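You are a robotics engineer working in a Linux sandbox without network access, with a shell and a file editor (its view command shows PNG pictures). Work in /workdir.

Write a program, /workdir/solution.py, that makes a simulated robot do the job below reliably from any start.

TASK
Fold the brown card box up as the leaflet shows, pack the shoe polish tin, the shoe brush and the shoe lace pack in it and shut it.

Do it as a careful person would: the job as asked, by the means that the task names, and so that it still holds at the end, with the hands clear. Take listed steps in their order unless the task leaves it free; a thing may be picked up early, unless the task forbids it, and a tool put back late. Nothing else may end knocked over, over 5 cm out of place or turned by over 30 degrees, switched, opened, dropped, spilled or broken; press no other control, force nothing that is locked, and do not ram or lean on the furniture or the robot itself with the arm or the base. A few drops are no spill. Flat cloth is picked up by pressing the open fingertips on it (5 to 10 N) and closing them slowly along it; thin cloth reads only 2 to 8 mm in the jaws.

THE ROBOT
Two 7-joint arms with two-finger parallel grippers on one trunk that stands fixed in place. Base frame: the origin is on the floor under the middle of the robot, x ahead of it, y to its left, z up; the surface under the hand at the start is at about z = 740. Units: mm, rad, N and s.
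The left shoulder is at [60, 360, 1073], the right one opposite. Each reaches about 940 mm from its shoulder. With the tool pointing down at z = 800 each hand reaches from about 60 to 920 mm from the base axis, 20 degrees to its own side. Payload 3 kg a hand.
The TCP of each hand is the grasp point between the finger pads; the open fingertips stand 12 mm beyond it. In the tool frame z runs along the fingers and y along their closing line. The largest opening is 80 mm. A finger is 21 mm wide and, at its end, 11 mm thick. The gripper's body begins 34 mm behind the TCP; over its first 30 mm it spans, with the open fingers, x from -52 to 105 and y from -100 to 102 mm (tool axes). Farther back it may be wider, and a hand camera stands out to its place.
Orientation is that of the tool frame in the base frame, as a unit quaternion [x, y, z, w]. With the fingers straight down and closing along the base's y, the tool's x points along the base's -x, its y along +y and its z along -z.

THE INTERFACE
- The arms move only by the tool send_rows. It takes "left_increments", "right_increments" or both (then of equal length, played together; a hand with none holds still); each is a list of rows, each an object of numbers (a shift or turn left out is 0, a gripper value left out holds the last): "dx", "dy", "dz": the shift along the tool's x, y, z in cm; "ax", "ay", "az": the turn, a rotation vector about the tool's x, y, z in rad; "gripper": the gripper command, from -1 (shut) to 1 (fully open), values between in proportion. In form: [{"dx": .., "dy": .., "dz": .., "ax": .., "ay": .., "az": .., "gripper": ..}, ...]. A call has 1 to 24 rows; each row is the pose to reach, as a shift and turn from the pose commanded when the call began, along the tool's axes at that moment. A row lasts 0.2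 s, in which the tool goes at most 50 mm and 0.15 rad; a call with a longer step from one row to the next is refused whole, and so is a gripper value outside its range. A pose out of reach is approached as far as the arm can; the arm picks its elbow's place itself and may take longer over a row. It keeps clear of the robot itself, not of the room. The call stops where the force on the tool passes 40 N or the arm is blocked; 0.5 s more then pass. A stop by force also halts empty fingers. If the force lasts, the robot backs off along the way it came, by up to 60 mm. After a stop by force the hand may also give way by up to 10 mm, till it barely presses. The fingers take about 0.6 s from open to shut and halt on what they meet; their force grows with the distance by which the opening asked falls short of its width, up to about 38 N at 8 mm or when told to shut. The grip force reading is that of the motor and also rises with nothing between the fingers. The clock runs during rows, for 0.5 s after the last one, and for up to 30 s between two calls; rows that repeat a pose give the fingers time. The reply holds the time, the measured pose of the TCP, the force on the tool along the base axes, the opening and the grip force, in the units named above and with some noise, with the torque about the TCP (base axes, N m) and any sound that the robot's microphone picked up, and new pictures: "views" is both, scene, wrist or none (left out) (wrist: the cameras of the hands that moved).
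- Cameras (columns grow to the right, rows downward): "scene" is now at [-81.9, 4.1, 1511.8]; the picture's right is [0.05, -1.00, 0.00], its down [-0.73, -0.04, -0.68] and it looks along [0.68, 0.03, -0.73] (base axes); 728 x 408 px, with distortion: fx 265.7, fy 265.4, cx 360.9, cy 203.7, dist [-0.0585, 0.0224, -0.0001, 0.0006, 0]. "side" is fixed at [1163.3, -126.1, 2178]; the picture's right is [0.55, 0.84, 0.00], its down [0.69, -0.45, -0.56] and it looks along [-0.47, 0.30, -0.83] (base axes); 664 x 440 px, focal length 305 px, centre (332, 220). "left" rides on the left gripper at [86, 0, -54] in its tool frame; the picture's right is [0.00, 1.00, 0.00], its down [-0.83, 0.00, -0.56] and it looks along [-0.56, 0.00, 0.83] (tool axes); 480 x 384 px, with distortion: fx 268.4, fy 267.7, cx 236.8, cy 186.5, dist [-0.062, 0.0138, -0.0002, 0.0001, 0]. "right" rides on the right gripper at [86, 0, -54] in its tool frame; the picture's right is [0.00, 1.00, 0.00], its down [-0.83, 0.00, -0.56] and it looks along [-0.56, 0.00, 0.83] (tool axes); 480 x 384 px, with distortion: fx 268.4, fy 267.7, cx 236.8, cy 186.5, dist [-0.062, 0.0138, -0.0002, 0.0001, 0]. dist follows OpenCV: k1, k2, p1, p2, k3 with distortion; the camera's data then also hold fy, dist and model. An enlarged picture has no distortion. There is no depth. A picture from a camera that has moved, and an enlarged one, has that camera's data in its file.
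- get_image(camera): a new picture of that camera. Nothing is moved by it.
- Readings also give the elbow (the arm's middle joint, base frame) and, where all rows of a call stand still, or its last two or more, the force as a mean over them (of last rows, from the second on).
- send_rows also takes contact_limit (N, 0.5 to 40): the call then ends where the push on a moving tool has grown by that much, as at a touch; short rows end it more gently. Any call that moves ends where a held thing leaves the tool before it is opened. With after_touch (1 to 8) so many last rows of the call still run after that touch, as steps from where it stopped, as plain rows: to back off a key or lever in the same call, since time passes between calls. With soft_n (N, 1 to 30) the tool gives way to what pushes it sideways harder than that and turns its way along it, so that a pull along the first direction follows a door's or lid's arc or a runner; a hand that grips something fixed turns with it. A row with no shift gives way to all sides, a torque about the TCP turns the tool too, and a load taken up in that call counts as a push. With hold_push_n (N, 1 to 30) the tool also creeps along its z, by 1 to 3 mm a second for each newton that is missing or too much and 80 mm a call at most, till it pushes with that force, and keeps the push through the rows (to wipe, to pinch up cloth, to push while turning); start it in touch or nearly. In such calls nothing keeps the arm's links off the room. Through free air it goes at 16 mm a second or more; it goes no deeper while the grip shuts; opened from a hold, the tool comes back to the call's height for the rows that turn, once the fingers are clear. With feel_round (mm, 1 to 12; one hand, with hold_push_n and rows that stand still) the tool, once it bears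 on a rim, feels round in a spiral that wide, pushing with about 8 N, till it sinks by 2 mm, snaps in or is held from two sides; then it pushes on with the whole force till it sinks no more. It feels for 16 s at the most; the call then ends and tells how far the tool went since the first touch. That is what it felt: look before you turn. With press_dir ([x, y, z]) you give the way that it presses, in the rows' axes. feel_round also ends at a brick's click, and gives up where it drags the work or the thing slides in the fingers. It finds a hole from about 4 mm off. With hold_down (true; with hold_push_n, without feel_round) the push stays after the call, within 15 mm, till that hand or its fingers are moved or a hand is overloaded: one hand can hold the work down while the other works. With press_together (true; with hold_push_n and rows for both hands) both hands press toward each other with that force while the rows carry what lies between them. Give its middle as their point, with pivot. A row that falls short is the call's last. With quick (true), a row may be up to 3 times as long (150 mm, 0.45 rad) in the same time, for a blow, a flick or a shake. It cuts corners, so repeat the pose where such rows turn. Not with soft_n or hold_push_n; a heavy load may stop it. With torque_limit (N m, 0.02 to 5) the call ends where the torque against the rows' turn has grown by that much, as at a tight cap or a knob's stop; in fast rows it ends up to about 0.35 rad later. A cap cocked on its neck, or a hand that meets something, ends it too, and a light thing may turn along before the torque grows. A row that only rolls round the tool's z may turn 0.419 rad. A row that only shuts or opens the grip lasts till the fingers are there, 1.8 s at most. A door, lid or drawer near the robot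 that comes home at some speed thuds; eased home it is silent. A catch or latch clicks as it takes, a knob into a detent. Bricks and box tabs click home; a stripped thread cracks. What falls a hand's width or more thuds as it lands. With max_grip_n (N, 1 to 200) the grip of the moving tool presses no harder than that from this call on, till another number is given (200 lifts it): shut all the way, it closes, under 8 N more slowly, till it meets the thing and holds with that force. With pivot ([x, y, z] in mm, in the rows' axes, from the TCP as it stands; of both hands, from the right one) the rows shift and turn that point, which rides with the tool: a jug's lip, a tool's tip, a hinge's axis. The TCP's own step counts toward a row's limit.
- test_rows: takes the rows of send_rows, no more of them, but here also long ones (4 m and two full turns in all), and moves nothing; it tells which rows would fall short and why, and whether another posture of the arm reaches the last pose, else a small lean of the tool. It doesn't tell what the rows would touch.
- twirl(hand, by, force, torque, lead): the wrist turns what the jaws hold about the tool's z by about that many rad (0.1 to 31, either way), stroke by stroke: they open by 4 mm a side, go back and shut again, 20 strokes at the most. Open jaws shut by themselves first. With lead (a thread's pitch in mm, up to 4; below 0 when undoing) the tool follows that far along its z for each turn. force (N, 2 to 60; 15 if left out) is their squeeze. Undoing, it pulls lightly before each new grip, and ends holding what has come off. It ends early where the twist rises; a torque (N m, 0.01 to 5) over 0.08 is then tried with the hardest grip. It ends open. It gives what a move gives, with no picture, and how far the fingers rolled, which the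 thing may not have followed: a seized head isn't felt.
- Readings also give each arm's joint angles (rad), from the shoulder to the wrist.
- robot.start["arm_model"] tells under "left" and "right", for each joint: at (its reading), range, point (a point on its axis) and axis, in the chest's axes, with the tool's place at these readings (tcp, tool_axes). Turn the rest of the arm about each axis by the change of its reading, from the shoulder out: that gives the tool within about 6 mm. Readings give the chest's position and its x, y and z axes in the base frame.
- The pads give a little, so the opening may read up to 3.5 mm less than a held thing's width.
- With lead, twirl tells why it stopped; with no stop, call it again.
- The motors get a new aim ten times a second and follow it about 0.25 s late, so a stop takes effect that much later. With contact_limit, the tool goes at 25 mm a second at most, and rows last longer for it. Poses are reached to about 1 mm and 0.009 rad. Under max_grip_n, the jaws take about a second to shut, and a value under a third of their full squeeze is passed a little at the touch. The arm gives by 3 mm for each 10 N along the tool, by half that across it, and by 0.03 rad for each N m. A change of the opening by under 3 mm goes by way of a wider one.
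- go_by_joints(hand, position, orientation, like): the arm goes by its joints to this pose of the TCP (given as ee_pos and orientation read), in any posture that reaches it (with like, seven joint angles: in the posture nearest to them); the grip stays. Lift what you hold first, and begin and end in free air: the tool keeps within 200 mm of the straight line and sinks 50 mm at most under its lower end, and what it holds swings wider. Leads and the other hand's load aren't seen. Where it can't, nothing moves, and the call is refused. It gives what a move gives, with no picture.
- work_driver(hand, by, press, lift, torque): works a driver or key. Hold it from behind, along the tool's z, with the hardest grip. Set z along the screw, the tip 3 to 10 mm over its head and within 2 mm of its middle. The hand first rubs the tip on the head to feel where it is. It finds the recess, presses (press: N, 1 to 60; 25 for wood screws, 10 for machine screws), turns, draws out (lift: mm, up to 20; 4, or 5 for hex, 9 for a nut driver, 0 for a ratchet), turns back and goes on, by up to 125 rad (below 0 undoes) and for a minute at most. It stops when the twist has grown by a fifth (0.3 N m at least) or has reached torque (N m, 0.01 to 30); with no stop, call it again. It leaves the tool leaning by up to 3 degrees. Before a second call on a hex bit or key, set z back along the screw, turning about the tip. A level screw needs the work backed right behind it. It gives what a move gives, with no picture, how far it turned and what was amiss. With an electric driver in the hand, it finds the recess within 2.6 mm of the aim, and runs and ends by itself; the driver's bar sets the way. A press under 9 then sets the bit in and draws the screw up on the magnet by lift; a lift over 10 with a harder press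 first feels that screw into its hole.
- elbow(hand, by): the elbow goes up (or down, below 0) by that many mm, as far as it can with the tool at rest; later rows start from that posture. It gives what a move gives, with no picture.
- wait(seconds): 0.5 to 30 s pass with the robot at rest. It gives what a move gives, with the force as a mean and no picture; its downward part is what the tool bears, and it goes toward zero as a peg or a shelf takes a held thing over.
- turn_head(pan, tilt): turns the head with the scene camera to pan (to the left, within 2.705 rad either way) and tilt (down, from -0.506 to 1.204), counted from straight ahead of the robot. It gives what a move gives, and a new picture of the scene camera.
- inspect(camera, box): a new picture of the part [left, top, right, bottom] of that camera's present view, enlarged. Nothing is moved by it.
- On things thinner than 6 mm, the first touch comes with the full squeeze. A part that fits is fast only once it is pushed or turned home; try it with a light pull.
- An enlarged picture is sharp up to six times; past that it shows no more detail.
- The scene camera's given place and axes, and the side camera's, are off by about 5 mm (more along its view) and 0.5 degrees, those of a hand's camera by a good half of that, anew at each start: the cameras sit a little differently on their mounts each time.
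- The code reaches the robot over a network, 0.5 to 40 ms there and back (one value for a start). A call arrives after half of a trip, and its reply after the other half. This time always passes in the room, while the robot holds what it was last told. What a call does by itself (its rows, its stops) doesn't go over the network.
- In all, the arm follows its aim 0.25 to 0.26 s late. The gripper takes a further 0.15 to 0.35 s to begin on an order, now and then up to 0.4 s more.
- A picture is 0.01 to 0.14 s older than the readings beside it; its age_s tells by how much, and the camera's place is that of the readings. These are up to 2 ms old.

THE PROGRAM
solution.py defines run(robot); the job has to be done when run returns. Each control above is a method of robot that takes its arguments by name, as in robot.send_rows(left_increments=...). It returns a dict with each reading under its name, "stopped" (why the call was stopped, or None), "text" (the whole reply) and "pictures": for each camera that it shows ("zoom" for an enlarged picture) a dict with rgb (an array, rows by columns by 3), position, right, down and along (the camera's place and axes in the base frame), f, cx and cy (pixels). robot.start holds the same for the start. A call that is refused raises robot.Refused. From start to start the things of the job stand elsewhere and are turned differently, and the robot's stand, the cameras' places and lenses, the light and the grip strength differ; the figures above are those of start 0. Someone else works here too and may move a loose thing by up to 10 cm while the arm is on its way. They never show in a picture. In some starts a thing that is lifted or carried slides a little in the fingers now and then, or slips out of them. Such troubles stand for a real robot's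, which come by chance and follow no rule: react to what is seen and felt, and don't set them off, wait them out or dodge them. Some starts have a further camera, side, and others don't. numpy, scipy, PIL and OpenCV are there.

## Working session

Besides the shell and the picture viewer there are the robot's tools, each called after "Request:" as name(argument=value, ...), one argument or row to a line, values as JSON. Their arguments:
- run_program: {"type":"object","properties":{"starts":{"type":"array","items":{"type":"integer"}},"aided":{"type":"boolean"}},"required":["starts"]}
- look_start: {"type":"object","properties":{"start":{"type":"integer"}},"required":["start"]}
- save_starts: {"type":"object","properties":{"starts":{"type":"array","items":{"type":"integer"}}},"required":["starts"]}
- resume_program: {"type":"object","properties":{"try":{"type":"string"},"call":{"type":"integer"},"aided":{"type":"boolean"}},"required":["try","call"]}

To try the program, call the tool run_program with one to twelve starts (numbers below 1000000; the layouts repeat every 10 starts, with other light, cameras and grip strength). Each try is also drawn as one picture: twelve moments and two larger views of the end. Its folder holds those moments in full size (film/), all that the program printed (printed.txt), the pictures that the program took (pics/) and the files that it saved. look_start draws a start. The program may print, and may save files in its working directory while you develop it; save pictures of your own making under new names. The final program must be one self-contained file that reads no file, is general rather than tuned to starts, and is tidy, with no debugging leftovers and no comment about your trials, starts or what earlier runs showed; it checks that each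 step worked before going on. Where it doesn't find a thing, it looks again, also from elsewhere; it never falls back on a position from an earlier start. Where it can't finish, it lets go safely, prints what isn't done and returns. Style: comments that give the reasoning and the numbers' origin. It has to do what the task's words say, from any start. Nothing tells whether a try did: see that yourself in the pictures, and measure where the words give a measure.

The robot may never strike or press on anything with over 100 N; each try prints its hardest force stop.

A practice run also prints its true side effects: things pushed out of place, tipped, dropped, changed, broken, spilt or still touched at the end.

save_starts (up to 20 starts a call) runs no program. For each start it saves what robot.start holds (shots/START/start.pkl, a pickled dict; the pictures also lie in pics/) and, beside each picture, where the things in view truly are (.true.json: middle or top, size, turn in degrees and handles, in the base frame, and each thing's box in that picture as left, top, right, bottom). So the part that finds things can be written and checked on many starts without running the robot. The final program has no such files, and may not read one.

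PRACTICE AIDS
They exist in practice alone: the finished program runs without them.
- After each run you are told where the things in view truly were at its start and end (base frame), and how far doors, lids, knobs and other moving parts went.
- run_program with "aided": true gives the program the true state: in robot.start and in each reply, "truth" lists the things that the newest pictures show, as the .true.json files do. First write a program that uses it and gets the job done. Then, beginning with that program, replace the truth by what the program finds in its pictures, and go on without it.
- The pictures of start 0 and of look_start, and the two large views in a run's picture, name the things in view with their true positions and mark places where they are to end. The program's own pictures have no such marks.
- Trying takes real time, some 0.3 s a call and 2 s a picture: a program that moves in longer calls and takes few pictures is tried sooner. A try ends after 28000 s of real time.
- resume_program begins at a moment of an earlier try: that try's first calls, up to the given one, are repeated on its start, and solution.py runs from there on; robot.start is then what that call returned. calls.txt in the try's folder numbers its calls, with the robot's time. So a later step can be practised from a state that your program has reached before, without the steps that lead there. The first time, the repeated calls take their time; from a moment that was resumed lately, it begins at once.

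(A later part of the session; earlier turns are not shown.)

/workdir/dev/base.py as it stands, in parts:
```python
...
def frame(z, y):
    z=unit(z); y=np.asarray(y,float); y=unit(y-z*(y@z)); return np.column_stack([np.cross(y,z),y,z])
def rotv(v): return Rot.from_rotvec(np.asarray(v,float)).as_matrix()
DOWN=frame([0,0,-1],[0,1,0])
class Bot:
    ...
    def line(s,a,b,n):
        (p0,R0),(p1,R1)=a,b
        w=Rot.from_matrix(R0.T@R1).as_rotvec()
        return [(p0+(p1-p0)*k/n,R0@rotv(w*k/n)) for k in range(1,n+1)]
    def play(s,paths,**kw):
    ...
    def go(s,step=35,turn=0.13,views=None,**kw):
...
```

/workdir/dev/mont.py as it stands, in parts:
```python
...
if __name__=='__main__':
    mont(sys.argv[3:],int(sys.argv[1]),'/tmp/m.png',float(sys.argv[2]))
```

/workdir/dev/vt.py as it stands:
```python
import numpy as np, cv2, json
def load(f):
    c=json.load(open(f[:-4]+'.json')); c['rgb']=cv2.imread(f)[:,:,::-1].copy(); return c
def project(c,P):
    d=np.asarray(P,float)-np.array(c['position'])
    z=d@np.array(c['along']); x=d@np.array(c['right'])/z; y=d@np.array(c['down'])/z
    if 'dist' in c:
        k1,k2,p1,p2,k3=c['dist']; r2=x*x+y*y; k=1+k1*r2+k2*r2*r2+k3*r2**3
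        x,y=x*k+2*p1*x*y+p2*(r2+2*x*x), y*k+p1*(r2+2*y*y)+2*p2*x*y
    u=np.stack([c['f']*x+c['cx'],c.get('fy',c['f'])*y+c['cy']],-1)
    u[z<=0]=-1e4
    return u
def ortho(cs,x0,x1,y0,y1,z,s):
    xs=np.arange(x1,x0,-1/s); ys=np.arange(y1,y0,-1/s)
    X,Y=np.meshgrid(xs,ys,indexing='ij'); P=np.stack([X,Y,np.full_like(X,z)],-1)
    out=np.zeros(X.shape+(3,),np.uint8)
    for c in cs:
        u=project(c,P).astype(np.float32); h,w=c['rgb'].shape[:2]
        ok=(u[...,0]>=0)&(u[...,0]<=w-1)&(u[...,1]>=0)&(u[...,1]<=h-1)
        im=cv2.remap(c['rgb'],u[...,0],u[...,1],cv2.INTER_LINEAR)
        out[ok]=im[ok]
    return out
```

Request:
run_program(
  starts=[9],
  aided=true,
)

```text
start 9: the program ran to its end; ended at 24 s after 21 calls; force stops 0; side effects: none; picture: runs/005_start9/film.png
truly, at the start (base frame, mm): brown card box middle [613.0, -2.0, 741.0], turned -90.0 degrees; shoe polish tin middle [624.0, 334.0, 749.0], turned -86.0 degrees; brown card box inside top [617.0, -2.0, 742.0], turned -90.0 degrees; shoe brush middle [615.0, -334.0, 751.0], turned -88.0 degrees; shoe lace pack middle [728.0, -262.0, 749.0], turned -78.0 degrees; brown card box right front ear middle [541.0, -101.0, 741.0], turned to -0.0 degrees (shut 90.0, open 0.0); brown card box right inner wall middle [614.0, -165.0, 741.0], turned to -0.0 degrees (shut 90.0, open 0.0); brown card box right wall top middle [614.0, -137.0, 741.0], turned to -0.0 degrees (shut 90.0, open 0.0); brown card box left inner wall middle [613.0, 161.0, 741.0], turned to -0.0 degrees (shut 90.0, open 0.0); brown card box right outer wall middle [613.0, -109.0, 741.0], turned to -0.0 degrees (shut 90.0, open 0.0); brown card box left wall top middle [613.0, 134.0, 741.0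], turned to -0.0 degrees (shut 90.0, open 0.0); brown card box left outer wall middle [613.0, 105.0, 741.0], turned to -0.0 degrees (shut 90.0, open 0.0); brown card box left front ear middle [540.0, 97.0, 741.0], turned to -0.0 degrees (shut 90.0, open 0.0); brown card box left back ear middle [686.0, 98.0, 741.0], turned to 0.0 degrees (shut 90.0, open 0.0); brown card box front wall middle [539.0, -2.0, 741.0], turned to 0.0 degrees (shut 90.0, open 0.0); brown card box right back ear middle [686.0, -101.0, 741.0], turned to 0.0 degrees (shut 90.0, open 0.0)
truly, at the end (base frame, mm): brown card box middle [613.0, -2.0, 741.0], turned -90.0 degrees; shoe polish tin middle [624.0, 334.0, 749.0], turned -86.0 degrees; brown card box inside top [617.0, -2.0, 742.0], turned -90.0 degrees; shoe brush middle [615.0, -334.0, 751.0], turned -88.0 degrees; shoe lace pack middle [728.0, -262.0, 749.0], turned -78.0 degrees; brown card box left lid wing middle [762.0, 90.0, 741.0], turned to 0.0 degrees (shut 90.0, open 0.0); brown card box left back ear middle [686.0, 98.0, 741.0], turned to 0.0 degrees (shut 90.0, open 0.0); brown card box right inner wall middle [614.0, -165.0, 741.0], turned to -0.0 degrees (shut 90.0, open 0.0); brown card box right wall top middle [614.0, -137.0, 741.0], turned to -0.0 degrees (shut 90.0, open 0.0); brown card box left inner wall middle [613.0, 161.0, 741.0], turned to -0.0 degrees (shut 90.0, open 0.0); brown card box right front ear middle [541.0, -101.0, 741.0], turned to -0.0 degrees (shut 90.0, open 0.0); brown card box right outer wall middle [613.0, -109.0, 741.0], turned to -0.0 degrees (shut 90.0, open 0.0); brown card box left wall top middle [613.0, 134.0, 741.0], turned to -0.0 degrees (shut 90.0, open 0.0); brown card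 box left outer wall middle [613.0, 105.0, 741.0], turned to -0.0 degrees (shut 90.0, open 0.0); brown card box tuck flap middle [831.0, -1.0, 741.0], turned to -0.0 degrees (shut 90.0, open 0.0); brown card box lid middle [761.0, -1.0, 741.0], turned to -0.0 degrees (shut 90.0, open 0.0)
truly, parts that move: brown card box right front ear turns from 90 (shut) to 0 (open) degrees: -0 at the start, -0 to -0 on the way, -0 at the end; brown card box right inner wall turns from 90 (shut) to 0 (open) degrees: -0 at the start, -0 to -0 on the way, -0 at the end; brown card box right wall top turns from 90 (shut) to 0 (open) degrees: -0 at the start, -0 to -0 on the way, -0 at the end; brown card box left inner wall turns from 90 (shut) to 0 (open) degrees: -0 at the start, -0 to -0 on the way, -0 at the end; brown card box right outer wall turns from 90 (shut) to 0 (open) degrees: -0 at the start, -0 to -0 on the way, -0 at the end; brown card box left wall top turns from 90 (shut) to 0 (open) degrees: -0 at the start, -0 to -0 on the way, -0 at the end; brown card box left outer wall turns from 90 (shut) to 0 (open) degrees: -0 at the start, -0 to -0 on the way, -0 at the end; brown card box left front ear turns from 90 (shut) to 0 (open) degrees: -0 at the start, -0 to -0 on the way, -0 at the end
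[559.3, 150.2, 880.4] [0.002, 1.0, 0.002, 0.002] 0.0
[560.1, 149.9, 880.1] [-0.706, 0.708, 0.001, 0.0] 0.0
[560.2, 149.9, 880.1] [-0.706, 0.708, 0.001, 0.0] 80.1
time_s: 19.2
left_ee_pos: [799.6, 229.8, 751.9]
left_orientation: [0.002, 1.0, 0.001, 0.0]
left_contact_force: [0.0, -0.3, 0.6]
left_torque: [-0.01, -0.02, -0.01]
left_finger_gap: 0.0
left_finger_force: 18.8
left_joint angles: [0.072, 1.094, 0.152, 1.192, -0.178, 0.867, 0.255]
left_elbow: [377.4, 324.4, 1144.7]
right_ee_pos: [559.4, -200.5, 929.8]
right_orientation: [-0.625, 0.625, 0.33, 0.332]
right_contact_force: [-0.2, 0.5, -0.1]
right_torque: [-0.01, -0.02, 0.0]
right_finger_gap: 80.0
right_finger_force: 0.1
right_joint angles: [0.384, 0.234, -0.339, 2.292, 1.286, 1.129, -2.431]
right_elbow: [209.6, -329.3, 1362.3]
left joints allow a turn about the tool's z of: [4.189, -2.094]
chest position: [0.0, 0.0, 1073.0]
chest axes: [[1.0, 0.0, 0.0], [0.0, 1.0, 0.0], [0.0, 0.0, 1.0]]
head pan, tilt: [-0.065, 0.782]
stopped in row 11 (left hand): the force on the tool changed by as much as was asked; the commanded pose now lies on the row's line, as far along as the tool got
time_s: 20.7
left_ee_pos: [799.8, 229.8, 751.9]
left_orientation: [0.002, 1.0, 0.001, 0.001]
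left_contact_force: [0.1, -0.4, 1.1]
left_mean force: [0.27, -0.23, 0.23]
left_torque: [0.01, 0.02, 0.0]
left_finger_gap: 0.0
left_finger_force: 18.8
left_joint angles: [0.072, 1.094, 0.152, 1.192, -0.178, 0.867, 0.255]
left_elbow: [377.4, 324.4, 1144.7]
right_ee_pos: [559.4, -200.5, 929.8]
right_orientation: [-0.625, 0.625, 0.33, 0.332]
right_contact_force: [-0.5, -0.4, 0.1]
right_mean force: [-0.14, 0.03, -0.14]
right_torque: [-0.04, 0.04, -0.01]
right_finger_gap: 80.0
right_finger_force: 0.0
right_joint angles: [0.384, 0.234, -0.339, 2.292, 1.286, 1.129, -2.431]
right_elbow: [209.6, -329.3, 1362.3]
chest position: [0.0, 0.0, 1073.0]
chest axes: [[1.0, 0.0, 0.0], [0.0, 1.0, 0.0], [0.0, 0.0, 1.0]]
head pan, tilt: [-0.065, 0.782]
[799.8, 229.9, 751.9] [-3.4, 0.2, 5.3]
[803.9, 229.6, 752.0] [-6.4, 1.5, 6.2]
[809.2, 229.9, 751.9] [-4.7, 0.5, 6.9]
```

```bash
cd /workdir; cat > /tmp/o.py <<'E'
import sys; sys.path.insert(0,'/workdir/dev')
from vt import *
import glob
fs=sorted(glob.glob('runs/005_start9/pics/*_zoom.png'))
print(fs)
def side(c,hw,z0,z1,s):
    xs=np.arange(-hw,hw,1/s); zs=np.arange(z1,z0,-1/s)
    Z,X=np.meshgrid(zs,xs,indexing='ij'); P=np.stack([560+X,np.full_like(X,150),880+Z],-1)
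    u=project(c,P).astype(np.float32)
    o=cv2.remap(c['rgb'],u[...,0],u[...,1],cv2.INTER_LINEAR)
    st=20 if s<5 else 5
    for x in range(-200,200,st):
        cc=int((x+hw)*s); cv2.line(o,(cc,0),(cc,8),(255,0,0)); cv2.putText(o,str(x),(cc-10,18),0,0.3,(255,0,0))
        r=int((z1-x)*s); cv2.line(o,(0,r),(8,r),(255,0,0)); cv2.putText(o,str(x),(10,r+3),0,0.3,(255,0,0))
        for z in range(-200,200,st): cv2.circle(o,(cc,int((z1-z)*s)),1,(255,0,0),-1)
    return o
a=[side(load(f),120,-25,175,2) for f in fs[0::2]]
b=[side(load(f),40,-20,50,6) for f in fs[1::2][:2]]+[side(load(fs[5]),60,-20,85,4)]
cv2.imwrite('/tmp/m.png',np.vstack([np.hstack(a),np.hstack(b)])[:,:,::-1])
E
python3 /tmp/o.py
```

```text
['runs/005_start9/pics/005_zoom.png', 'runs/005_start9/pics/006_zoom.png', 'runs/005_start9/pics/009_zoom.png', 'runs/005_start9/pics/010_zoom.png', 'runs/005_start9/pics/014_zoom.png', 'runs/005_start9/pics/015_zoom.png']
```

View /tmp/m.png

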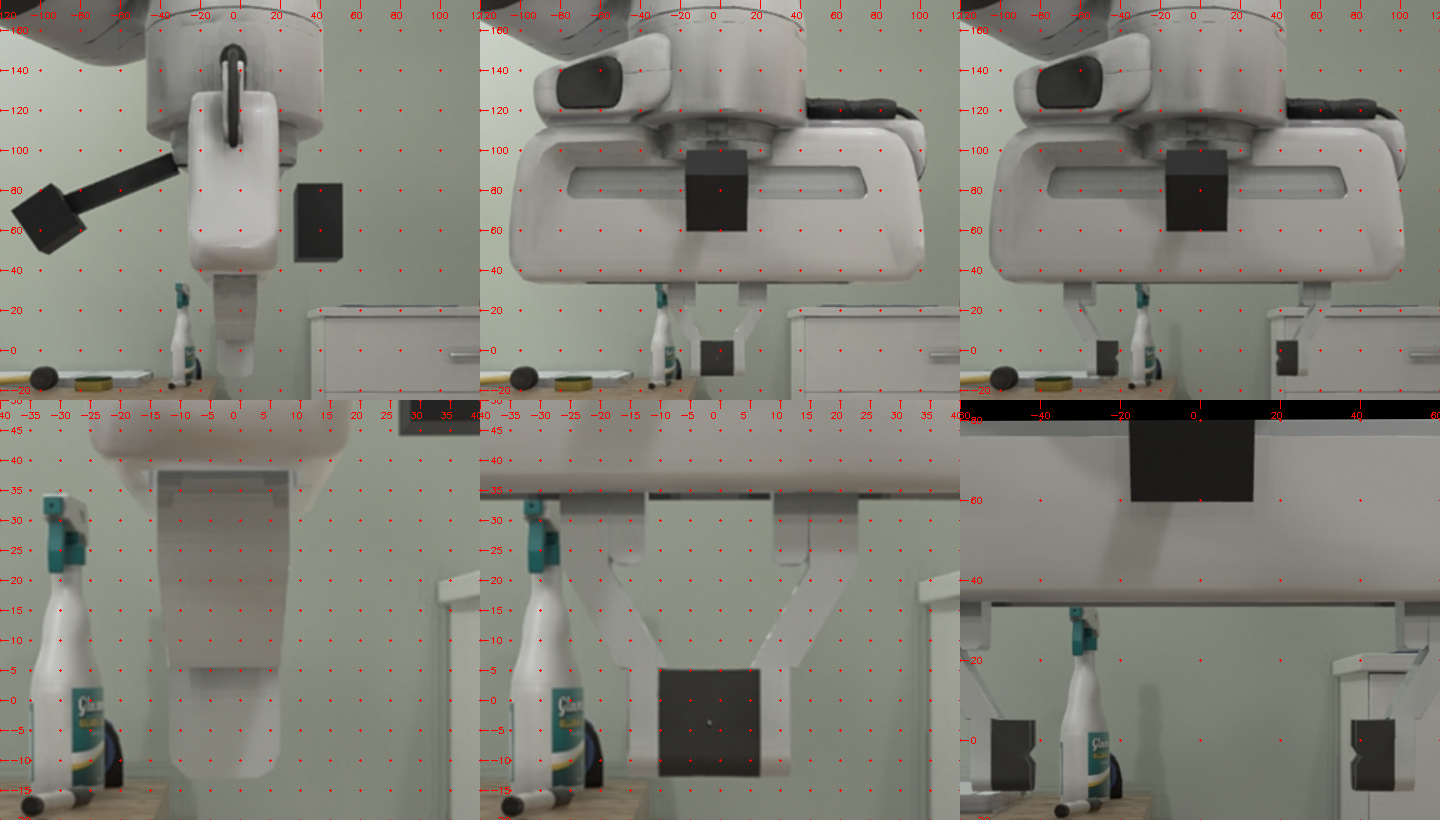

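```bash
cd /workdir; cat >> dev/base.py <<'E'

SHORT={'left':'L','right':'R','front':'f','back':'b','wall':'W','outer':'o','inner':'i','ear':'E','top':'t','lid':'Lid','wing':'w','tuck':'tuck','flap':''}
def truth(r):
    out=[]
    for t in r.get('truth',[]):
        n=t['name']
        if 'now' in t: out.append(''.join(SHORT[w] for w in n.split()[3:])+'=%.0f'%t['now'])
        elif n=='brown card box': out.insert(0,'box%s yaw%.0f tilt%s'%(t['centre'],t['yaw'],t['tilt']))
    return ' '.join(sorted(out))
def proj(c,P):
    d=np.asarray(P,float)-c['position']; z=d@c['along']
    return np.array([c['f']*(d@c['right'])/z+c['cx'],c['f']*(d@c['down'])/z+c['cy']])
def snap(b,tag,P=(630,0,790),cam='scene',w=125):
    c=b.r.start['pictures'].get(cam) or b.cams[cam]
    u=proj(c,P); h=w*c['rgb'].shape[0]/c['rgb'].shape[1]
    r=b.r.inspect(camera=cam,box=[int(u[0]-w/2),int(u[1]-h/2),int(u[0]+w/2),int(u[1]+h/2)])
    b.n=getattr(b,'n',0)+1
    cv2.imwrite('s%02d_%s.png'%(b.n,tag),r['pictures']['zoom']['rgb'][:,:,::-1])
    print(tag,truth(r))
def show(b,h,tag=''):
    r=b.last
    print(tag,h,'pos',np.array(r[h+'_ee_pos']),'F',np.array(r.get(h+'_mean force',r[h+'_contact_force'])),'gap',r[h+'_finger_gap'],'STOP '+r['stopped'] if r['stopped'] else '', [l for l in r['text'].split('\n') if 'sound' in l or 'reach' in l or 'hear' in l or 'micro' in l] or '')
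E
cat > dev/e1.py <<'E'
def run(robot):
    b=Bot(robot)
    C=np.array([613,-2,740.])
    RL=rotv([0,0,-1.5708])@DOWN   # camera to the left
    RR=DOWN
    print(RL[:,0])
    b.go(left=(C+[0,40,100],RL,0),right=(C+[0,-215,100],RR,0))
    b.go(left=(C+[0,40,20],RL,0),right=(C+[25,-208,20],RR,0))
    b.go(left=(C+[0,40,9],RL,0),step=3); show(b,'left')
    b.go(right=(C+[25,-208,12.0],RR,0),step=3); show(b,'right')
    b.go(right=(C+[25,-204,12.3],RR,0),step=1); show(b,'right')
    b.go(right=(C+[25,-201,12.3],RR,0),step=1); show(b,'right')
    b.go(right=(C+[25,-199.5,12.3],RR,0),step=1); show(b,'right')
    snap(b,'a')
    for a in (3,6,10,15,20,30,40):
        t=np.radians(a); r=107.5
        b.go(right=(C+[25,-81-11-r*np.cos(t)+1.0,12.3+r*np.sin(t)],RR,0),step=3); show(b,'right',a)
        snap(b,'a%d'%a)
    b.go(right=(C+[25,-230,100],RR,0))
    snap(b,'end')
E
cat dev/base.py dev/e1.py > solution.py
```

```text
(no output)
```

Request:
run_program(
  starts=[9],
  aided=true,
)

```text
start 9: the program ran to its end; ended at 22 s after 24 calls; force stops 0; side effects: care box is still touched; picture: runs/006_start9/film.png
truly, at the start (base frame, mm): brown card box middle [613.0, -2.0, 741.0], turned -90.0 degrees; shoe polish tin middle [624.0, 334.0, 749.0], turned -86.0 degrees; brown card box inside top [617.0, -2.0, 742.0], turned -90.0 degrees; shoe brush middle [615.0, -334.0, 751.0], turned -88.0 degrees; shoe lace pack middle [728.0, -262.0, 749.0], turned -78.0 degrees; brown card box right front ear middle [541.0, -101.0, 741.0], turned to -0.0 degrees (shut 90.0, open 0.0); brown card box right inner wall middle [614.0, -165.0, 741.0], turned to -0.0 degrees (shut 90.0, open 0.0); brown card box right wall top middle [614.0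, -137.0, 741.0], turned to -0.0 degrees (shut 90.0, open 0.0); brown card box left inner wall middle [613.0, 161.0, 741.0], turned to -0.0 degrees (shut 90.0, open 0.0); brown card box right outer wall middle [613.0, -109.0, 741.0], turned to -0.0 degrees (shut 90.0, open 0.0); brown card box left wall top middle [613.0, 134.0, 741.0], turned to -0.0 degrees (shut 90.0, open 0.0); brown card box left outer wall middle [613.0, 105.0, 741.0], turned to -0.0 degrees (shut 90.0, open 0.0); brown card box left front ear middle [540.0, 97.0, 741.0], turned to -0.0 degrees (shut 90.0, open 0.0); brown card box left back ear middle [686.0, 98.0, 741.0], turned to 0.0 degrees (shut 90.0, open 0.0); brown card box front wall middle [539.0, -2.0, 741.0], turned to 0.0 degrees (shut 90.0, open 0.0); brown card box right back ear middle [686.0, -101.0, 741.0], turned to 0.0 degrees (shut 90.0, open 0.0)
truly, at the end (base frame, mm): brown card box middle [614.0, -2.0, 741.0], turned -90.0 degrees; shoe polish tin middle [624.0, 334.0, 749.0], turned -86.0 degrees; brown card box inside top [618.0, -2.0, 742.0], turned -90.0 degrees; shoe brush middle [615.0, -334.0, 751.0], turned -88.0 degrees; shoe lace pack middle [728.0, -262.0, 749.0], turned -78.0 degrees; brown card box left outer wall middle [614.0, 105.0, 741.0], turned to 0.0 degrees (shut 90.0, open 0.0); brown card box front wall middle [540.0, -2.0, 741.0], turned to 0.0 degrees (shut 90.0, open 0.0); brown card box back wall middle [688.0, -2.0, 741.0], turned to 0.0 degrees (shut 90.0, open 0.0); brown card box left front ear middle [541.0, 97.0, 741.0], turned to 0.0 degrees (shut 90.0, open 0.0); brown card box left back ear middle [687.0, 97.0, 741.0], turned to 0.0 degrees (shut 90.0, open 0.0); brown card box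 left wall top middle [614.0, 133.0, 741.0], turned to -0.0 degrees (shut 90.0, open 0.0); brown card box right inner wall middle [614.0, -165.0, 741.0], turned to -0.0 degrees (shut 90.0, open 0.0); brown card box left inner wall middle [614.0, 161.0, 741.0], turned to -0.0 degrees (shut 90.0, open 0.0); brown card box right wall top middle [614.0, -137.0, 741.0], turned to -0.0 degrees (shut 90.0, open 0.0); brown card box right outer wall middle [614.0, -109.0, 741.0], turned to 0.0 degrees (shut 90.0, open 0.0); brown card box lid middle [762.0, -2.0, 741.0], turned to -0.0 degrees (shut 90.0, open 0.0)
truly, parts that move: brown card box right front ear turns from 90 (shut) to 0 (open) degrees: -0 at the start, -0 to -0 on the way, -0 at the end; brown card box right inner wall turns from 90 (shut) to 0 (open) degrees: -0 at the start, -0 to -0 on the way, -0 at the end; brown card box right wall top turns from 90 (shut) to 0 (open) degrees: -0 at the start, -0 to -0 on the way, -0 at the end; brown card box left inner wall turns from 90 (shut) to 0 (open) degrees: -0 at the start, -0 to -0 on the way, -0 at the end; brown card box right outer wall turns from 90 (shut) to 0 (open) degrees: -0 at the start, -0 to -0 on the way, 0 at the end; brown card box left wall top turns from 90 (shut) to 0 (open) degrees: -0 at the start, -0 to -0 on the way, -0 at the end; brown card box left outer wall turns from 90 (shut) to 0 (open) degrees: -0 at the start, -0 to -0 on the way, 0 at the end; brown card box left front ear turns from 90 (shut) to 0 (open) degrees: -0 at the start, -0 to -0 on the way, 0 at the end
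[0. 1. 0.]
 left pos [613.2  37.2 753.8] F [-3.4  0.5 10.5] gap 0.0  
 right pos [ 637.3 -210.2  752.1] F [-0.5  0.2 -0.1] gap 0.0  
 right pos [ 637.8 -206.3  752.5] F [0.1 0.4 0.2] gap 0.0  
 right pos [ 637.7 -203.   752.8] F [0.9 0.3 0.1] gap 0.0  
 right pos [ 637.3 -201.7  752.1] F [ 0.1 -0.2  0.2] gap 0.0  
a LWt=-0 LbE=0 LfE=0 LiW=-0 LoW=0 RWt=-0 RbE=0 RiW=-0 RoW=0 bW=0 box[614.0, -2.0, 741.0] yaw-90 tilt0 fW=0
3 right pos [ 637.7 -200.5  758.3] F [-0.2 -0.6 -0.7] gap 0.0  
a3 LWt=-0 LbE=0 LfE=0 LiW=-0 LoW=0 RWt=-0 RbE=0 RiW=-0 RoW=0 bW=0 box[614.0, -2.0, 741.0] yaw-90 tilt0 fW=0
6 right pos [ 637.3 -200.4  763.4] F [-0.3  0.5 -0.7] gap 0.0  
a6 LWt=-0 LbE=0 LfE=0 LiW=-0 LoW=0 RWt=-0 RbE=0 RiW=-0 RoW=0 bW=0 box[614.0, -2.0, 741.0] yaw-90 tilt0 fW=0
10 right pos [ 637.5 -199.3  771.8] F [ 0.1  0.6 -0.8] gap 0.0  
a10 LWt=-0 LbE=0 LfE=0 LiW=-0 LoW=0 RWt=-0 RbE=0 RiW=-0 RoW=0 bW=0 box[614.0, -2.0, 741.0] yaw-90 tilt0 fW=0
15 right pos [ 638.3 -197.1  780.5] F [-0.6  0.2 -0.3] gap 0.0  
a15 LWt=-0 LbE=0 LfE=0 LiW=-0 LoW=0 RWt=-0 RbE=0 RiW=-0 RoW=0 bW=0 box[614.0, -2.0, 741.0] yaw-90 tilt0 fW=0
20 right pos [ 637.6 -194.9  789.3] F [ 1.   1.3 -0.9] gap 0.0  
a20 LWt=-0 LbE=0 LfE=0 LiW=-0 LoW=0 RWt=-0 RbE=0 RiW=-0 RoW=0 bW=0 box[614.0, -2.0, 741.0] yaw-90 tilt0 fW=0
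30 right pos [ 638.6 -186.5  806. ] F [-1.  -0.4 -0.5] gap 0.0  
a30 LWt=-0 LbE=0 LfE=0 LiW=-0 LoW=0 RWt=-0 RbE=0 RiW=-0 RoW=0 bW=0 box[614.0, -2.0, 741.0] yaw-90 tilt0 fW=0
40 right pos [ 638.  -175.9  821.6] F [-0.7  0.3  0.2] gap 0.0  
a40 LWt=-0 LbE=0 LfE=0 LiW=-0 LoW=0 RWt=-0 RbE=0 RiW=-0 RoW=0 bW=0 box[614.0, -2.0, 741.0] yaw-90 tilt0 fW=0
end LWt=-0 LbE=0 LfE=0 LiW=-0 Lid=-0 LoW=0 RWt=-0 RiW=-0 RoW=0 bW=0 box[614.0, -2.0, 741.0] yaw-90 tilt0 fW=0
```

```bash
cd /workdir; cat > dev/e1.py <<'E'
def run(robot):
    b=Bot(robot)
    C=np.array([613,-2,740.])
    RL=rotv([0,0,-1.5708])@DOWN   # camera to the left
    RR=DOWN
    b.go(left=(C+[0,40,100],RL,0),right=(C+[0,-215,100],RR,0))
    b.go(left=(C+[0,40,20],RL,0),right=(C+[25,-208,20],RR,0))
    b.go(left=(C+[0,40,8],RL,0),step=3); show(b,'left')
    b.go(right=(C+[25,-206,12.0],RR,0),step=3); show(b,'right')
    for y in (-200,-198.5,-197,-195.5):
        b.go(right=(C+[25,y,12.2],RR,0),step=1); b.last=robot.wait(seconds=0.5); show(b,'right',y)
    snap(b,'a')
    for a in (3,6,10,15,20,30,40):
        t=np.radians(a); r=107.5
        b.go(right=(C+[25,-81-11-r*np.cos(t)+4.0,12.3+r*np.sin(t)],RR,0),step=3); b.last=robot.wait(seconds=0.5); show(b,'right',a)
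        snap(b,'a%d'%a)
    b.go(right=(C+[25,-230,100],RR,0))
    snap(b,'end')
E
cat dev/base.py dev/e1.py > solution.py
```

```text
(no output)
```

Request:
run_program(
  starts=[9],
  aided=true,
)

```text
start 9: the program ran to its end; ended at 35 s after 36 calls; force stops 0; side effects: care box is still touched; picture: runs/007_start9/film.png
truly, at the start (base frame, mm): brown card box middle [613.0, -2.0, 741.0], turned -90.0 degrees; shoe polish tin middle [624.0, 334.0, 749.0], turned -86.0 degrees; brown card box inside top [617.0, -2.0, 742.0], turned -90.0 degrees; shoe brush middle [615.0, -334.0, 751.0], turned -88.0 degrees; shoe lace pack middle [728.0, -262.0, 749.0], turned -78.0 degrees; brown card box right front ear middle [541.0, -101.0, 741.0], turned to -0.0 degrees (shut 90.0, open 0.0); brown card box right inner wall middle [614.0, -165.0, 741.0], turned to -0.0 degrees (shut 90.0, open 0.0); brown card box right wall top middle [614.0, -137.0, 741.0], turned to -0.0 degrees (shut 90.0, open 0.0); brown card box left inner wall middle [613.0, 161.0, 741.0], turned to -0.0 degrees (shut 90.0, open 0.0); brown card box right outer wall middle [613.0, -109.0, 741.0], turned to -0.0 degrees (shut 90.0, open 0.0); brown card box left wall top middle [613.0, 134.0, 741.0], turned to -0.0 degrees (shut 90.0, open 0.0); brown card box left outer wall middle [613.0, 105.0, 741.0], turned to -0.0 degrees (shut 90.0, open 0.0); brown card box left front ear middle [540.0, 97.0, 741.0], turned to -0.0 degrees (shut 90.0, open 0.0); brown card box left back ear middle [686.0, 98.0, 741.0], turned to 0.0 degrees (shut 90.0, open 0.0); brown card box front wall middle [539.0, -2.0, 741.0], turned to 0.0 degrees (shut 90.0, open 0.0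); brown card box right back ear middle [686.0, -101.0, 741.0], turned to 0.0 degrees (shut 90.0, open 0.0)
truly, at the end (base frame, mm): brown card box middle [614.0, -2.0, 741.0], turned -90.0 degrees; shoe polish tin middle [624.0, 334.0, 749.0], turned -86.0 degrees; brown card box inside top [618.0, -2.0, 742.0], turned -90.0 degrees; shoe brush middle [615.0, -334.0, 751.0], turned -88.0 degrees; shoe lace pack middle [728.0, -262.0, 749.0], turned -78.0 degrees; brown card box left outer wall middle [614.0, 105.0, 741.0], turned to 0.0 degrees (shut 90.0, open 0.0); brown card box back wall middle [689.0, -2.0, 741.0], turned to 0.0 degrees (shut 90.0, open 0.0); brown card box front wall middle [540.0, -2.0, 741.0], turned to 0.0 degrees (shut 90.0, open 0.0); brown card box left back ear middle [687.0, 97.0, 741.0], turned to 0.0 degrees (shut 90.0, open 0.0); brown card box left front ear middle [541.0, 97.0, 741.0], turned to 0.0 degrees (shut 90.0, open 0.0); brown card box left wall top middle [614.0, 133.0, 741.0], turned to -0.0 degrees (shut 90.0, open 0.0); brown card box right inner wall middle [615.0, -165.0, 741.0], turned to -1.1 degrees (shut 90.0, open 0.0); brown card box left inner wall middle [614.0, 161.0, 741.0], turned to -0.0 degrees (shut 90.0, open 0.0); brown card box right wall top middle [615.0, -137.0, 742.0], turned to -1.0 degrees (shut 90.0, open 0.0); brown card box right outer wall middle [615.0, -109.0, 741.0], turned to 1.1 degrees (shut 90.0, open 0.0); brown card box lid middle [762.0, -1.0, 741.0], turned to -0.0 degrees (shut 90.0, open 0.0)
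truly, parts that move: brown card box right front ear turns from 90 (shut) to 0 (open) degrees: -0 at the start, -0 to -0 on the way, -0 at the end; brown card box right inner wall turns from 90 (shut) to 0 (open) degrees: -0 at the start, -1.1 to 11.6 on the way, -1.1 at the end; brown card box right wall top turns from 90 (shut) to 0 (open) degrees: -0 at the start, -1.1 to 12 on the way, -1 at the end; brown card box left inner wall turns from 90 (shut) to 0 (open) degrees: -0 at the start, -0 to -0 on the way, -0 at the end; brown card box right outer wall turns from 90 (shut) to 0 (open) degrees: -0 at the start, -0 to 9.2 on the way, 1.1 at the end; brown card box left wall top turns from 90 (shut) to 0 (open) degrees: -0 at the start, -0 to -0 on the way, -0 at the end; brown card box left outer wall turns from 90 (shut) to 0 (open) degrees: -0 at the start, -0 to -0 on the way, 0 at the end; brown card box left front ear turns from 90 (shut) to 0 (open) degrees: -0 at the start, -0 to -0 on the way, 0 at the end
 left pos [614.  37. 754.] F [-1.4  1.7 11.9] gap 0.0  
 right pos [ 637.5 -207.9  751.9] F [-0.2 -0.7  0. ] gap 0.0  
-200 right pos [ 638.  -202.5  752.7] F [-0.1 -0.   0.1] gap 0.0  
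-198.5 right pos [ 637.5 -200.8  752.6] F [ 0.1 -0.1  0.2] gap 0.0  
-197 right pos [ 637.6 -200.3  752.5] F [-0.3 -2.4  1.6] gap 0.0  
-195.5 right pos [ 637.8 -200.   752.5] F [ 0.1 -5.7  0.6] gap 0.0  
a LWt=-0 LbE=0 LfE=0 LiW=-0 LoW=0 RWt=-0 RbE=0 RiW=-0 RoW=0 bW=0 box[614.0, -2.0, 741.0] yaw-90 tilt0 fW=0
3 right pos [ 638.3 -199.6  758.2] F [-0.1 -5.1  0.3] gap 0.0  
a3 LWt=-0 LbE=0 LfE=0 LiW=-0 LoW=0 RWt=3 RbE=0 RiW=2 RoW=1 bW=0 box[614.0, -2.0, 741.0] yaw-90 tilt0 fW=0
6 right pos [ 638.2 -198.7  763.8] F [-0.6 -3.9  0.2] gap 0.0  
a6 LWt=-0 LbE=0 LfE=0 LiW=-0 LoW=0 RWt=6 RbE=0 RiW=6 RoW=0 bW=0 box[614.0, -2.0, 741.0] yaw-90 tilt0 fW=0
10 right pos [ 637.9 -197.5  771.6] F [ 0.2 -3.2  0.5] gap 0.0  
a10 LWt=-0 LbE=0 LfE=0 LiW=-0 LoW=0 RWt=8 RbE=0 RiW=8 RoW=3 bW=0 box[614.0, -2.0, 741.0] yaw-90 tilt0 fW=0
15 right pos [ 637.2 -195.3  780.3] F [ 1.6 -2.4  0.7] gap 0.0  
a15 LWt=-0 LbE=0 LfE=0 LiW=-0 LoW=0 RWt=9 RbE=0 RiW=9 RoW=6 bW=0 box[614.0, -2.0, 741.0] yaw-90 tilt0 fW=0
20 right pos [ 637.9 -191.2  789.8] F [ 0.1 -2.5  0.7] gap 0.0  
a20 LWt=-0 LbE=0 LfE=0 LiW=-0 LoW=0 RWt=12 RbE=0 RiW=12 RoW=9 bW=0 box[614.0, -2.0, 741.0] yaw-90 tilt0 fW=0
30 right pos [ 638.  -183.8  806.2] F [-0.  0. -0.] gap 0.0  
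a30 LWt=-0 LbE=0 LfE=0 LiW=-0 LoW=0 RWt=-1 RbE=0 RiW=-1 RoW=1 bW=0 box[614.0, -2.0, 741.0] yaw-90 tilt0 fW=0
40 right pos [ 637.6 -172.6  820.9] F [-0.3  0.1  0.2] gap 0.0  
a40 LWt=-0 LbE=0 LfE=0 LiW=-0 LoW=0 RWt=-1 RbE=0 RiW=-1 RoW=1 bW=0 box[614.0, -2.0, 741.0] yaw-90 tilt0 fW=0
end LWt=-0 LbE=0 LfE=0 LiW=-0 Lid=-0 LoW=0 RWt=-1 RiW=-1 RoW=1 bW=0 box[614.0, -2.0, 741.0] yaw-90 tilt0 fW=0
```

```bash
cd /workdir; cat > dev/e1.py <<'E'
def run(robot):
    b=Bot(robot)
    C=np.array([613,-2,740.])
    RL=rotv([0,-0.0,0])@frame([0,0,-1],[0,-1,0])   # camera forward
    RL=rotv([0,0,-1.5708])@DOWN
    RR=rotv([0,0,1.5708])@DOWN
    b.go(left=(C+[0,62,100],RL,0),right=(C+[-125,-50,100],RR,0))
    b.go(left=(C+[20,62,20],RL,0))
    b.go(left=(C+[20,62,9],RL,0),step=3); show(b,'left')
    b.go(left=(C+[50,62,9],RL,0),step=5); show(b,'left')
    snap(b,'drag')
    box=[t for t in b.r.get_image(camera='scene')['truth'] if t['name']=='brown card box'][0]
    C=np.array(box['centre'])-[0,0,1]
    b.go(right=(C+[-125,-50,20],RR,0))
    b.go(right=(C+[-116,-50,11.5],RR,0),step=3)
    b.go(right=(C+[-107.5,-50,12],RR,0),step=2); b.last=robot.wait(seconds=0.5); show(b,'right')
    r=51.5
    def arc(a0,a1):
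        return [(C+[-49-11-(r-4)*np.cos(t),-50,12+(r-2)*np.sin(t)],RR,0) for t in np.radians(np.arange(a0+5,a1+1,5))]
    a0=0
    for a in (15,30,45,60):
        b.play({'right':arc(a0,a)}); a0=a; b.last=robot.wait(seconds=1); show(b,'right',a)
        snap(b,'a%d'%a)
    for u in (-80,-60,-50,-40,-30,-20):
        b.go(right=(C+[u,-50,45],RR,0),step=4);b.last=robot.wait(seconds=2); show(b,'right',u)
        snap(b,'u%d'%u)
        b.go(right=(C+[-115,-50,45],RR,0),step=10)
        snap(b,'back')
    robot.wait(seconds=20); snap(b,'20s')
    robot.wait(seconds=30); snap(b,'50s')
E
cat dev/base.py dev/e1.py > solution.py
```

```text
(no output)
```

Request:
run_program(
  starts=[9],
  aided=true,
)

```text
start 9: the program ran to its end; ended at 127 s after 56 calls; force stops 0; side effects: care box is still touched; picture: runs/008_start9/film.png
truly, at the start (base frame, mm): brown card box middle [613.0, -2.0, 741.0], turned -90.0 degrees; shoe polish tin middle [624.0, 334.0, 749.0], turned -86.0 degrees; brown card box inside top [617.0, -2.0, 742.0], turned -90.0 degrees; shoe brush middle [615.0, -334.0, 751.0], turned -88.0 degrees; shoe lace pack middle [728.0, -262.0, 749.0], turned -78.0 degrees; brown card box right front ear middle [541.0, -101.0, 741.0], turned to -0.0 degrees (shut 90.0, open 0.0); brown card box right inner wall middle [614.0, -165.0, 741.0], turned to -0.0 degrees (shut 90.0, open 0.0); brown card box right wall top middle [614.0, -137.0, 741.0], turned to -0.0 degrees (shut 90.0, open 0.0); brown card box left inner wall middle [613.0, 161.0, 741.0], turned to -0.0 degrees (shut 90.0, open 0.0); brown card box right outer wall middle [613.0, -109.0, 741.0], turned to -0.0 degrees (shut 90.0, open 0.0); brown card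 box left wall top middle [613.0, 134.0, 741.0], turned to -0.0 degrees (shut 90.0, open 0.0); brown card box left outer wall middle [613.0, 105.0, 741.0], turned to -0.0 degrees (shut 90.0, open 0.0); brown card box left front ear middle [540.0, 97.0, 741.0], turned to -0.0 degrees (shut 90.0, open 0.0); brown card box left back ear middle [686.0, 98.0, 741.0], turned to 0.0 degrees (shut 90.0, open 0.0); brown card box front wall middle [539.0, -2.0, 741.0], turned to 0.0 degrees (shut 90.0, open 0.0); brown card box right back ear middle [686.0, -101.0, 741.0], turned to 0.0 degrees (shut 90.0, open 0.0)
truly, at the end (base frame, mm): brown card box middle [638.0, -2.0, 741.0], turned -91.0 degrees; shoe polish tin middle [624.0, 334.0, 749.0], turned -86.0 degrees; brown card box inside top [642.0, -2.0, 742.0], turned -91.0 degrees; shoe brush middle [615.0, -334.0, 751.0], turned -88.0 degrees; shoe lace pack middle [728.0, -262.0, 749.0], turned -78.0 degrees; brown card box left outer wall middle [639.0, 105.0, 741.0], turned to 0.1 degrees (shut 90.0, open 0.0); brown card box left back ear middle [711.0, 97.0, 741.0], turned to 0.1 degrees (shut 90.0, open 0.0); brown card box back wall middle [712.0, -2.0, 741.0], turned to 0.0 degrees (shut 90.0, open 0.0); brown card box right front ear middle [564.0, -100.0, 741.0], turned to -0.0 degrees (shut 90.0, open 0.0); brown card box left wall top middle [639.0, 134.0, 741.0], turned to -0.0 degrees (shut 90.0, open 0.0); brown card box front wall middle [564.0, -1.0, 741.0], turned to -0.0 degrees (shut 90.0, open 0.0); brown card box left inner wall middle [639.0, 161.0, 741.0], turned to -0.0 degrees (shut 90.0, open 0.0); brown card box left front ear middle [566.0, 98.0, 741.0], turned to 0.0 degrees (shut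 90.0, open 0.0); brown card box left lid wing middle [788.0, 88.0, 741.0], turned to 0.0 degrees (shut 90.0, open 0.0); brown card box lid middle [786.0, -3.0, 741.0], turned to -0.0 degrees (shut 90.0, open 0.0); brown card box right outer wall middle [637.0, -109.0, 741.0], turned to -0.0 degrees (shut 90.0, open 0.0)
truly, parts that move: brown card box right front ear turns from 90 (shut) to 0 (open) degrees: -0 at the start, -0 to -0 on the way, -0 at the end; brown card box right inner wall turns from 90 (shut) to 0 (open) degrees: -0 at the start, -0 to -0 on the way, -0 at the end; brown card box right wall top turns from 90 (shut) to 0 (open) degrees: -0 at the start, -0 to -0 on the way, -0 at the end; brown card box left inner wall turns from 90 (shut) to 0 (open) degrees: -0 at the start, -0 to -0 on the way, -0 at the end; brown card box right outer wall turns from 90 (shut) to 0 (open) degrees: -0 at the start, -0 to -0 on the way, -0 at the end; brown card box left wall top turns from 90 (shut) to 0 (open) degrees: -0 at the start, -0 to -0 on the way, -0 at the end; brown card box left outer wall turns from 90 (shut) to 0 (open) degrees: -0 at the start, -0 to 0.1 on the way, 0.1 at the end; brown card box left front ear turns from 90 (shut) to 0 (open) degrees: -0 at the start, -0 to -0 on the way, 0 at the end
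 -2.0, 741.0] yaw-91 tilt0 fW=-0
30 right pos [533.5 -52.4 776.8] F [-0.1 -0.2 -0.1] gap 0.0  
a30 LLidw=0 LWt=-0 LbE=0 LfE=0 LiW=-0 Lid=-0 LoW=0 RfE=0 RoW=0 bW=0 box[638.0, -2.0, 741.0] yaw-91 tilt0 fW=-0
45 right pos [540.8 -52.  787.2] F [ 0.   0.1 -0. ] gap 0.0  
a45 LLidw=0 LWt=-0 LbE=0 LfE=0 LiW=-0 LoW=0 RWt=-0 RfE=0 RoW=0 bW=0 box[638.0, -2.0, 741.0] yaw-91 tilt0 fW=-0
60 right pos [550.8 -52.5 795.4] F [-0.1  0.   0.1] gap 0.0  
a60 LLidw=0 LWt=-0 LbE=0 LfE=0 LiW=-0 LoW=0 RWt=-0 RfE=0 RoW=0 bW=0 box[638.0, -2.0, 741.0] yaw-91 tilt0 fW=-0
-80 right pos [554.6 -52.7 785.3] F [-0.1 -0.2 -0.3] gap 0.0  
u-80 LLidw=0 LWt=-0 LbE=0 LfE=0 LiW=-0 LoW=0 RWt=-0 RfE=0 RoW=0 bW=0 box[638.0, -2.0, 741.0] yaw-91 tilt0 fW=-0
back LLidw=0 LWt=-0 LbE=0 LfE=0 LiW=-0 Lid=-0 LoW=0 RfE=0 RoW=0 bW=0 box[638.0, -2.0, 741.0] yaw-91 tilt0 fW=-0
-60 right pos [574.2 -52.3 785.3] F [-0.  0.  0.] gap 0.0  
u-60 LLidw=0 LWt=-0 LbE=0 LfE=0 LiW=-0 LoW=0 RWt=-0 RfE=0 RoW=0 bW=0 box[638.0, -2.0, 741.0] yaw-91 tilt0 fW=-0
back LLidw=0 LWt=-0 LbE=0 LfE=0 LiW=-0 Lid=-0 LoW=0 RfE=0 RoW=0 bW=0 box[638.0, -2.0, 741.0] yaw-91 tilt0 fW=-0
-50 right pos [584.7 -52.6 785. ] F [ 0.1 -0.  -0.1] gap 0.0  
u-50 LLidw=0 LWt=-0 LbE=0 LfE=0 LiW=-0 LoW=0 RWt=-0 RfE=-0 RoW=0 bW=0 box[638.0, -2.0, 741.0] yaw-91 tilt0 fW=-0
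back LLidw=0 LWt=-0 LbE=0 LfE=0 LiW=-0 Lid=-0 LoW=0 RfE=-0 RoW=0 bW=0 box[638.0, -2.0, 741.0] yaw-91 tilt0 fW=-0
-40 right pos [594.2 -52.4 785.6] F [-0.2 -0.1  0. ] gap 0.0  
u-40 LLidw=0 LWt=-0 LbE=0 LfE=0 LiW=-0 LoW=0 RWt=-0 RfE=-0 RoW=0 bW=0 box[638.0, -2.0, 741.0] yaw-91 tilt0 fW=-0
back LLidw=0 LWt=-0 LbE=0 LfE=0 LiW=-0 Lid=-0 LoW=0 RfE=-0 RoW=0 bW=0 box[638.0, -2.0, 741.0] yaw-91 tilt0 fW=-0
-30 right pos [604.3 -52.2 784.9] F [ 0.   0.1 -0.1] gap 0.0  
u-30 LWt=-0 LbE=0 LfE=0 LiW=-0 LoW=0 RWt=-0 RbE=0 RfE=-0 RoW=0 bW=0 box[638.0, -2.0, 741.0] yaw-91 tilt0 fW=-0
back LLidw=0 LWt=-0 LbE=0 LfE=0 LiW=-0 Lid=-0 LoW=0 RfE=-0 RoW=0 bW=0 box[638.0, -2.0, 741.0] yaw-91 tilt0 fW=-0
-20 right pos [615.  -52.  785.6] F [ 0.   0.  -0.1] gap 0.0  
u-20 LWt=-0 LbE=0 LfE=0 LiW=-0 LoW=0 RWt=-0 RbE=0 RfE=-0 RoW=0 bW=0 box[638.0, -2.0, 741.0] yaw-91 tilt0 fW=-0
back LLidw=0 LWt=-0 LbE=0 LfE=0 LiW=-0 Lid=-0 LoW=0 RfE=-0 RoW=0 bW=0 box[638.0, -2.0, 741.0] yaw-91 tilt0 fW=-0
20s LLidw=0 LWt=-0 LbE=0 LfE=0 LiW=-0 Lid=-0 LoW=0 RfE=-0 RoW=0 bW=0 box[638.0, -2.0, 741.0] yaw-91 tilt0 fW=-0
50s LLidw=0 LWt=-0 LbE=0 LfE=0 LiW=-0 Lid=-0 LoW=0 RfE=-0 RoW=-0 bW=0 box[638.0, -2.0, 741.0] yaw-91 tilt0 fW=-0
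```

```bash
cd /workdir; head -8 runs/008_start9/printed.txt; ls runs/008_start9
```

```text
 left pos [632.9  59.2 753.8] F [-3.   1.3 10.1] gap 0.0  
 left pos [663.3  58.9 753.8] F [-3.9  0.8 10.9] gap 0.0  
drag LLidw=0 LWt=0 LbE=0 LfE=0 LiW=-0 Lid=0 LoW=0 RbE=0 RfE=-0 bW=0 box[635.0, -2.0, 741.0] yaw-91 tilt0 fW=0
 right pos [526.  -52.5 752. ] F [-4.1 -2.   1.7] gap 0.0  
15 right pos [529.1 -51.7 765.4] F [ 0.1 -0.1  0.1] gap 0.0  
a15 LLidw=0 LWt=-0 LbE=0 LfE=0 LiW=-0 Lid=-0 LoW=0 RfE=0 RoW=0 bW=0 box[638.0, -2.0, 741.0] yaw-91 tilt0 fW=-0
30 right pos [533.5 -52.4 776.8] F [-0.1 -0.2 -0.1] gap 0.0  
a30 LLidw=0 LWt=-0 LbE=0 LfE=0 LiW=-0 Lid=-0 LoW=0 RfE=0 RoW=0 bW=0 box[638.0, -2.0, 741.0] yaw-91 tilt0 fW=-0
calls.txt
film
film.png
pics
printed.txt
s01_drag.png
s02_a15.png
s03_a30.png
s04_a45.png
s05_a60.png
s06_u-80.png
s07_back.png
s08_u-60.png
s09_back.png
s10_u-50.png
s11_back.png
s12_u-40.png
s13_back.png
s14_u-30.png
s15_back.png
s16_u-20.png
s17_back.png
s18_20s.png
s19_50s.png
solution.py
```

```bash
cd /workdir; python3 - <<'E'
s=open('dev/base.py').read()
s=s.replace("print(tag,truth(r))","print(tag,truth(r,getattr(b,'only',None)))")
s=s.replace("def truth(r):","def truth(r,only=None):").replace("    return ' '.join(sorted(out))","    if only: out=[o for o in out if o.split('=')[0] in only or o.startswith('box')]\n    return ' '.join(sorted(out))")
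open('dev/base.py','w').write(s)
E
cat > dev/e1.py <<'E'
def run(robot):
    b=Bot(robot); b.only=['fW','RfE']
    C=np.array([613,-2,740.])
    RL=rotv([0,0,-1.5708])@DOWN
    RR=rotv([0,0,1.5708])@DOWN
    b.go(left=(C+[0,62,100],RL,0),right=(C+[-125,-50,100],RR,0))
    b.go(left=(C+[20,62,20],RL,0))
    b.go(left=(C+[20,62,3],RL,0),step=3); show(b,'left')
    b.go(left=(C+[50,62,3],RL,0),step=5); show(b,'left')
    snap(b,'drag')
    box=[t for t in b.r.get_image(camera='scene')['truth'] if t['name']=='brown card box'][0]
    C=np.array(box['centre'])-[0,0,1]
    b.go(right=(C+[-125,-50,20],RR,0))
    b.go(right=(C+[-116,-50,11.5],RR,0),step=3)
    b.go(right=(C+[-107.5,-50,12],RR,0),step=2); show(b,'right')
    r=51.5
    def arc(a0,a1):
        return [(C+[-49-11-(r-4-t*2)*np.cos(t),-50,12+(r-2-t*2)*np.sin(t)],RR,0) for t in np.radians(np.arange(a0+5,a1+1,5))]
    a0=0
    for a in (30,60):
        b.play({'right':arc(a0,a)}); a0=a; show(b,'right',a)
        snap(b,'a%d'%a)
    for u in (-80,-60,-50,-40,-30,-20):
        b.go(right=(C+[u,-50,45],RR,0),step=4);b.last=robot.wait(seconds=2); show(b,'right',u)
        snap(b,'u%d'%u)
        b.go(right=(C+[-115,-50,45],RR,0),step=10)
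        snap(b,'back')
    robot.wait(seconds=20); snap(b,'20s')
E
cat dev/base.py dev/e1.py > solution.py
```

```text
(no output)
```

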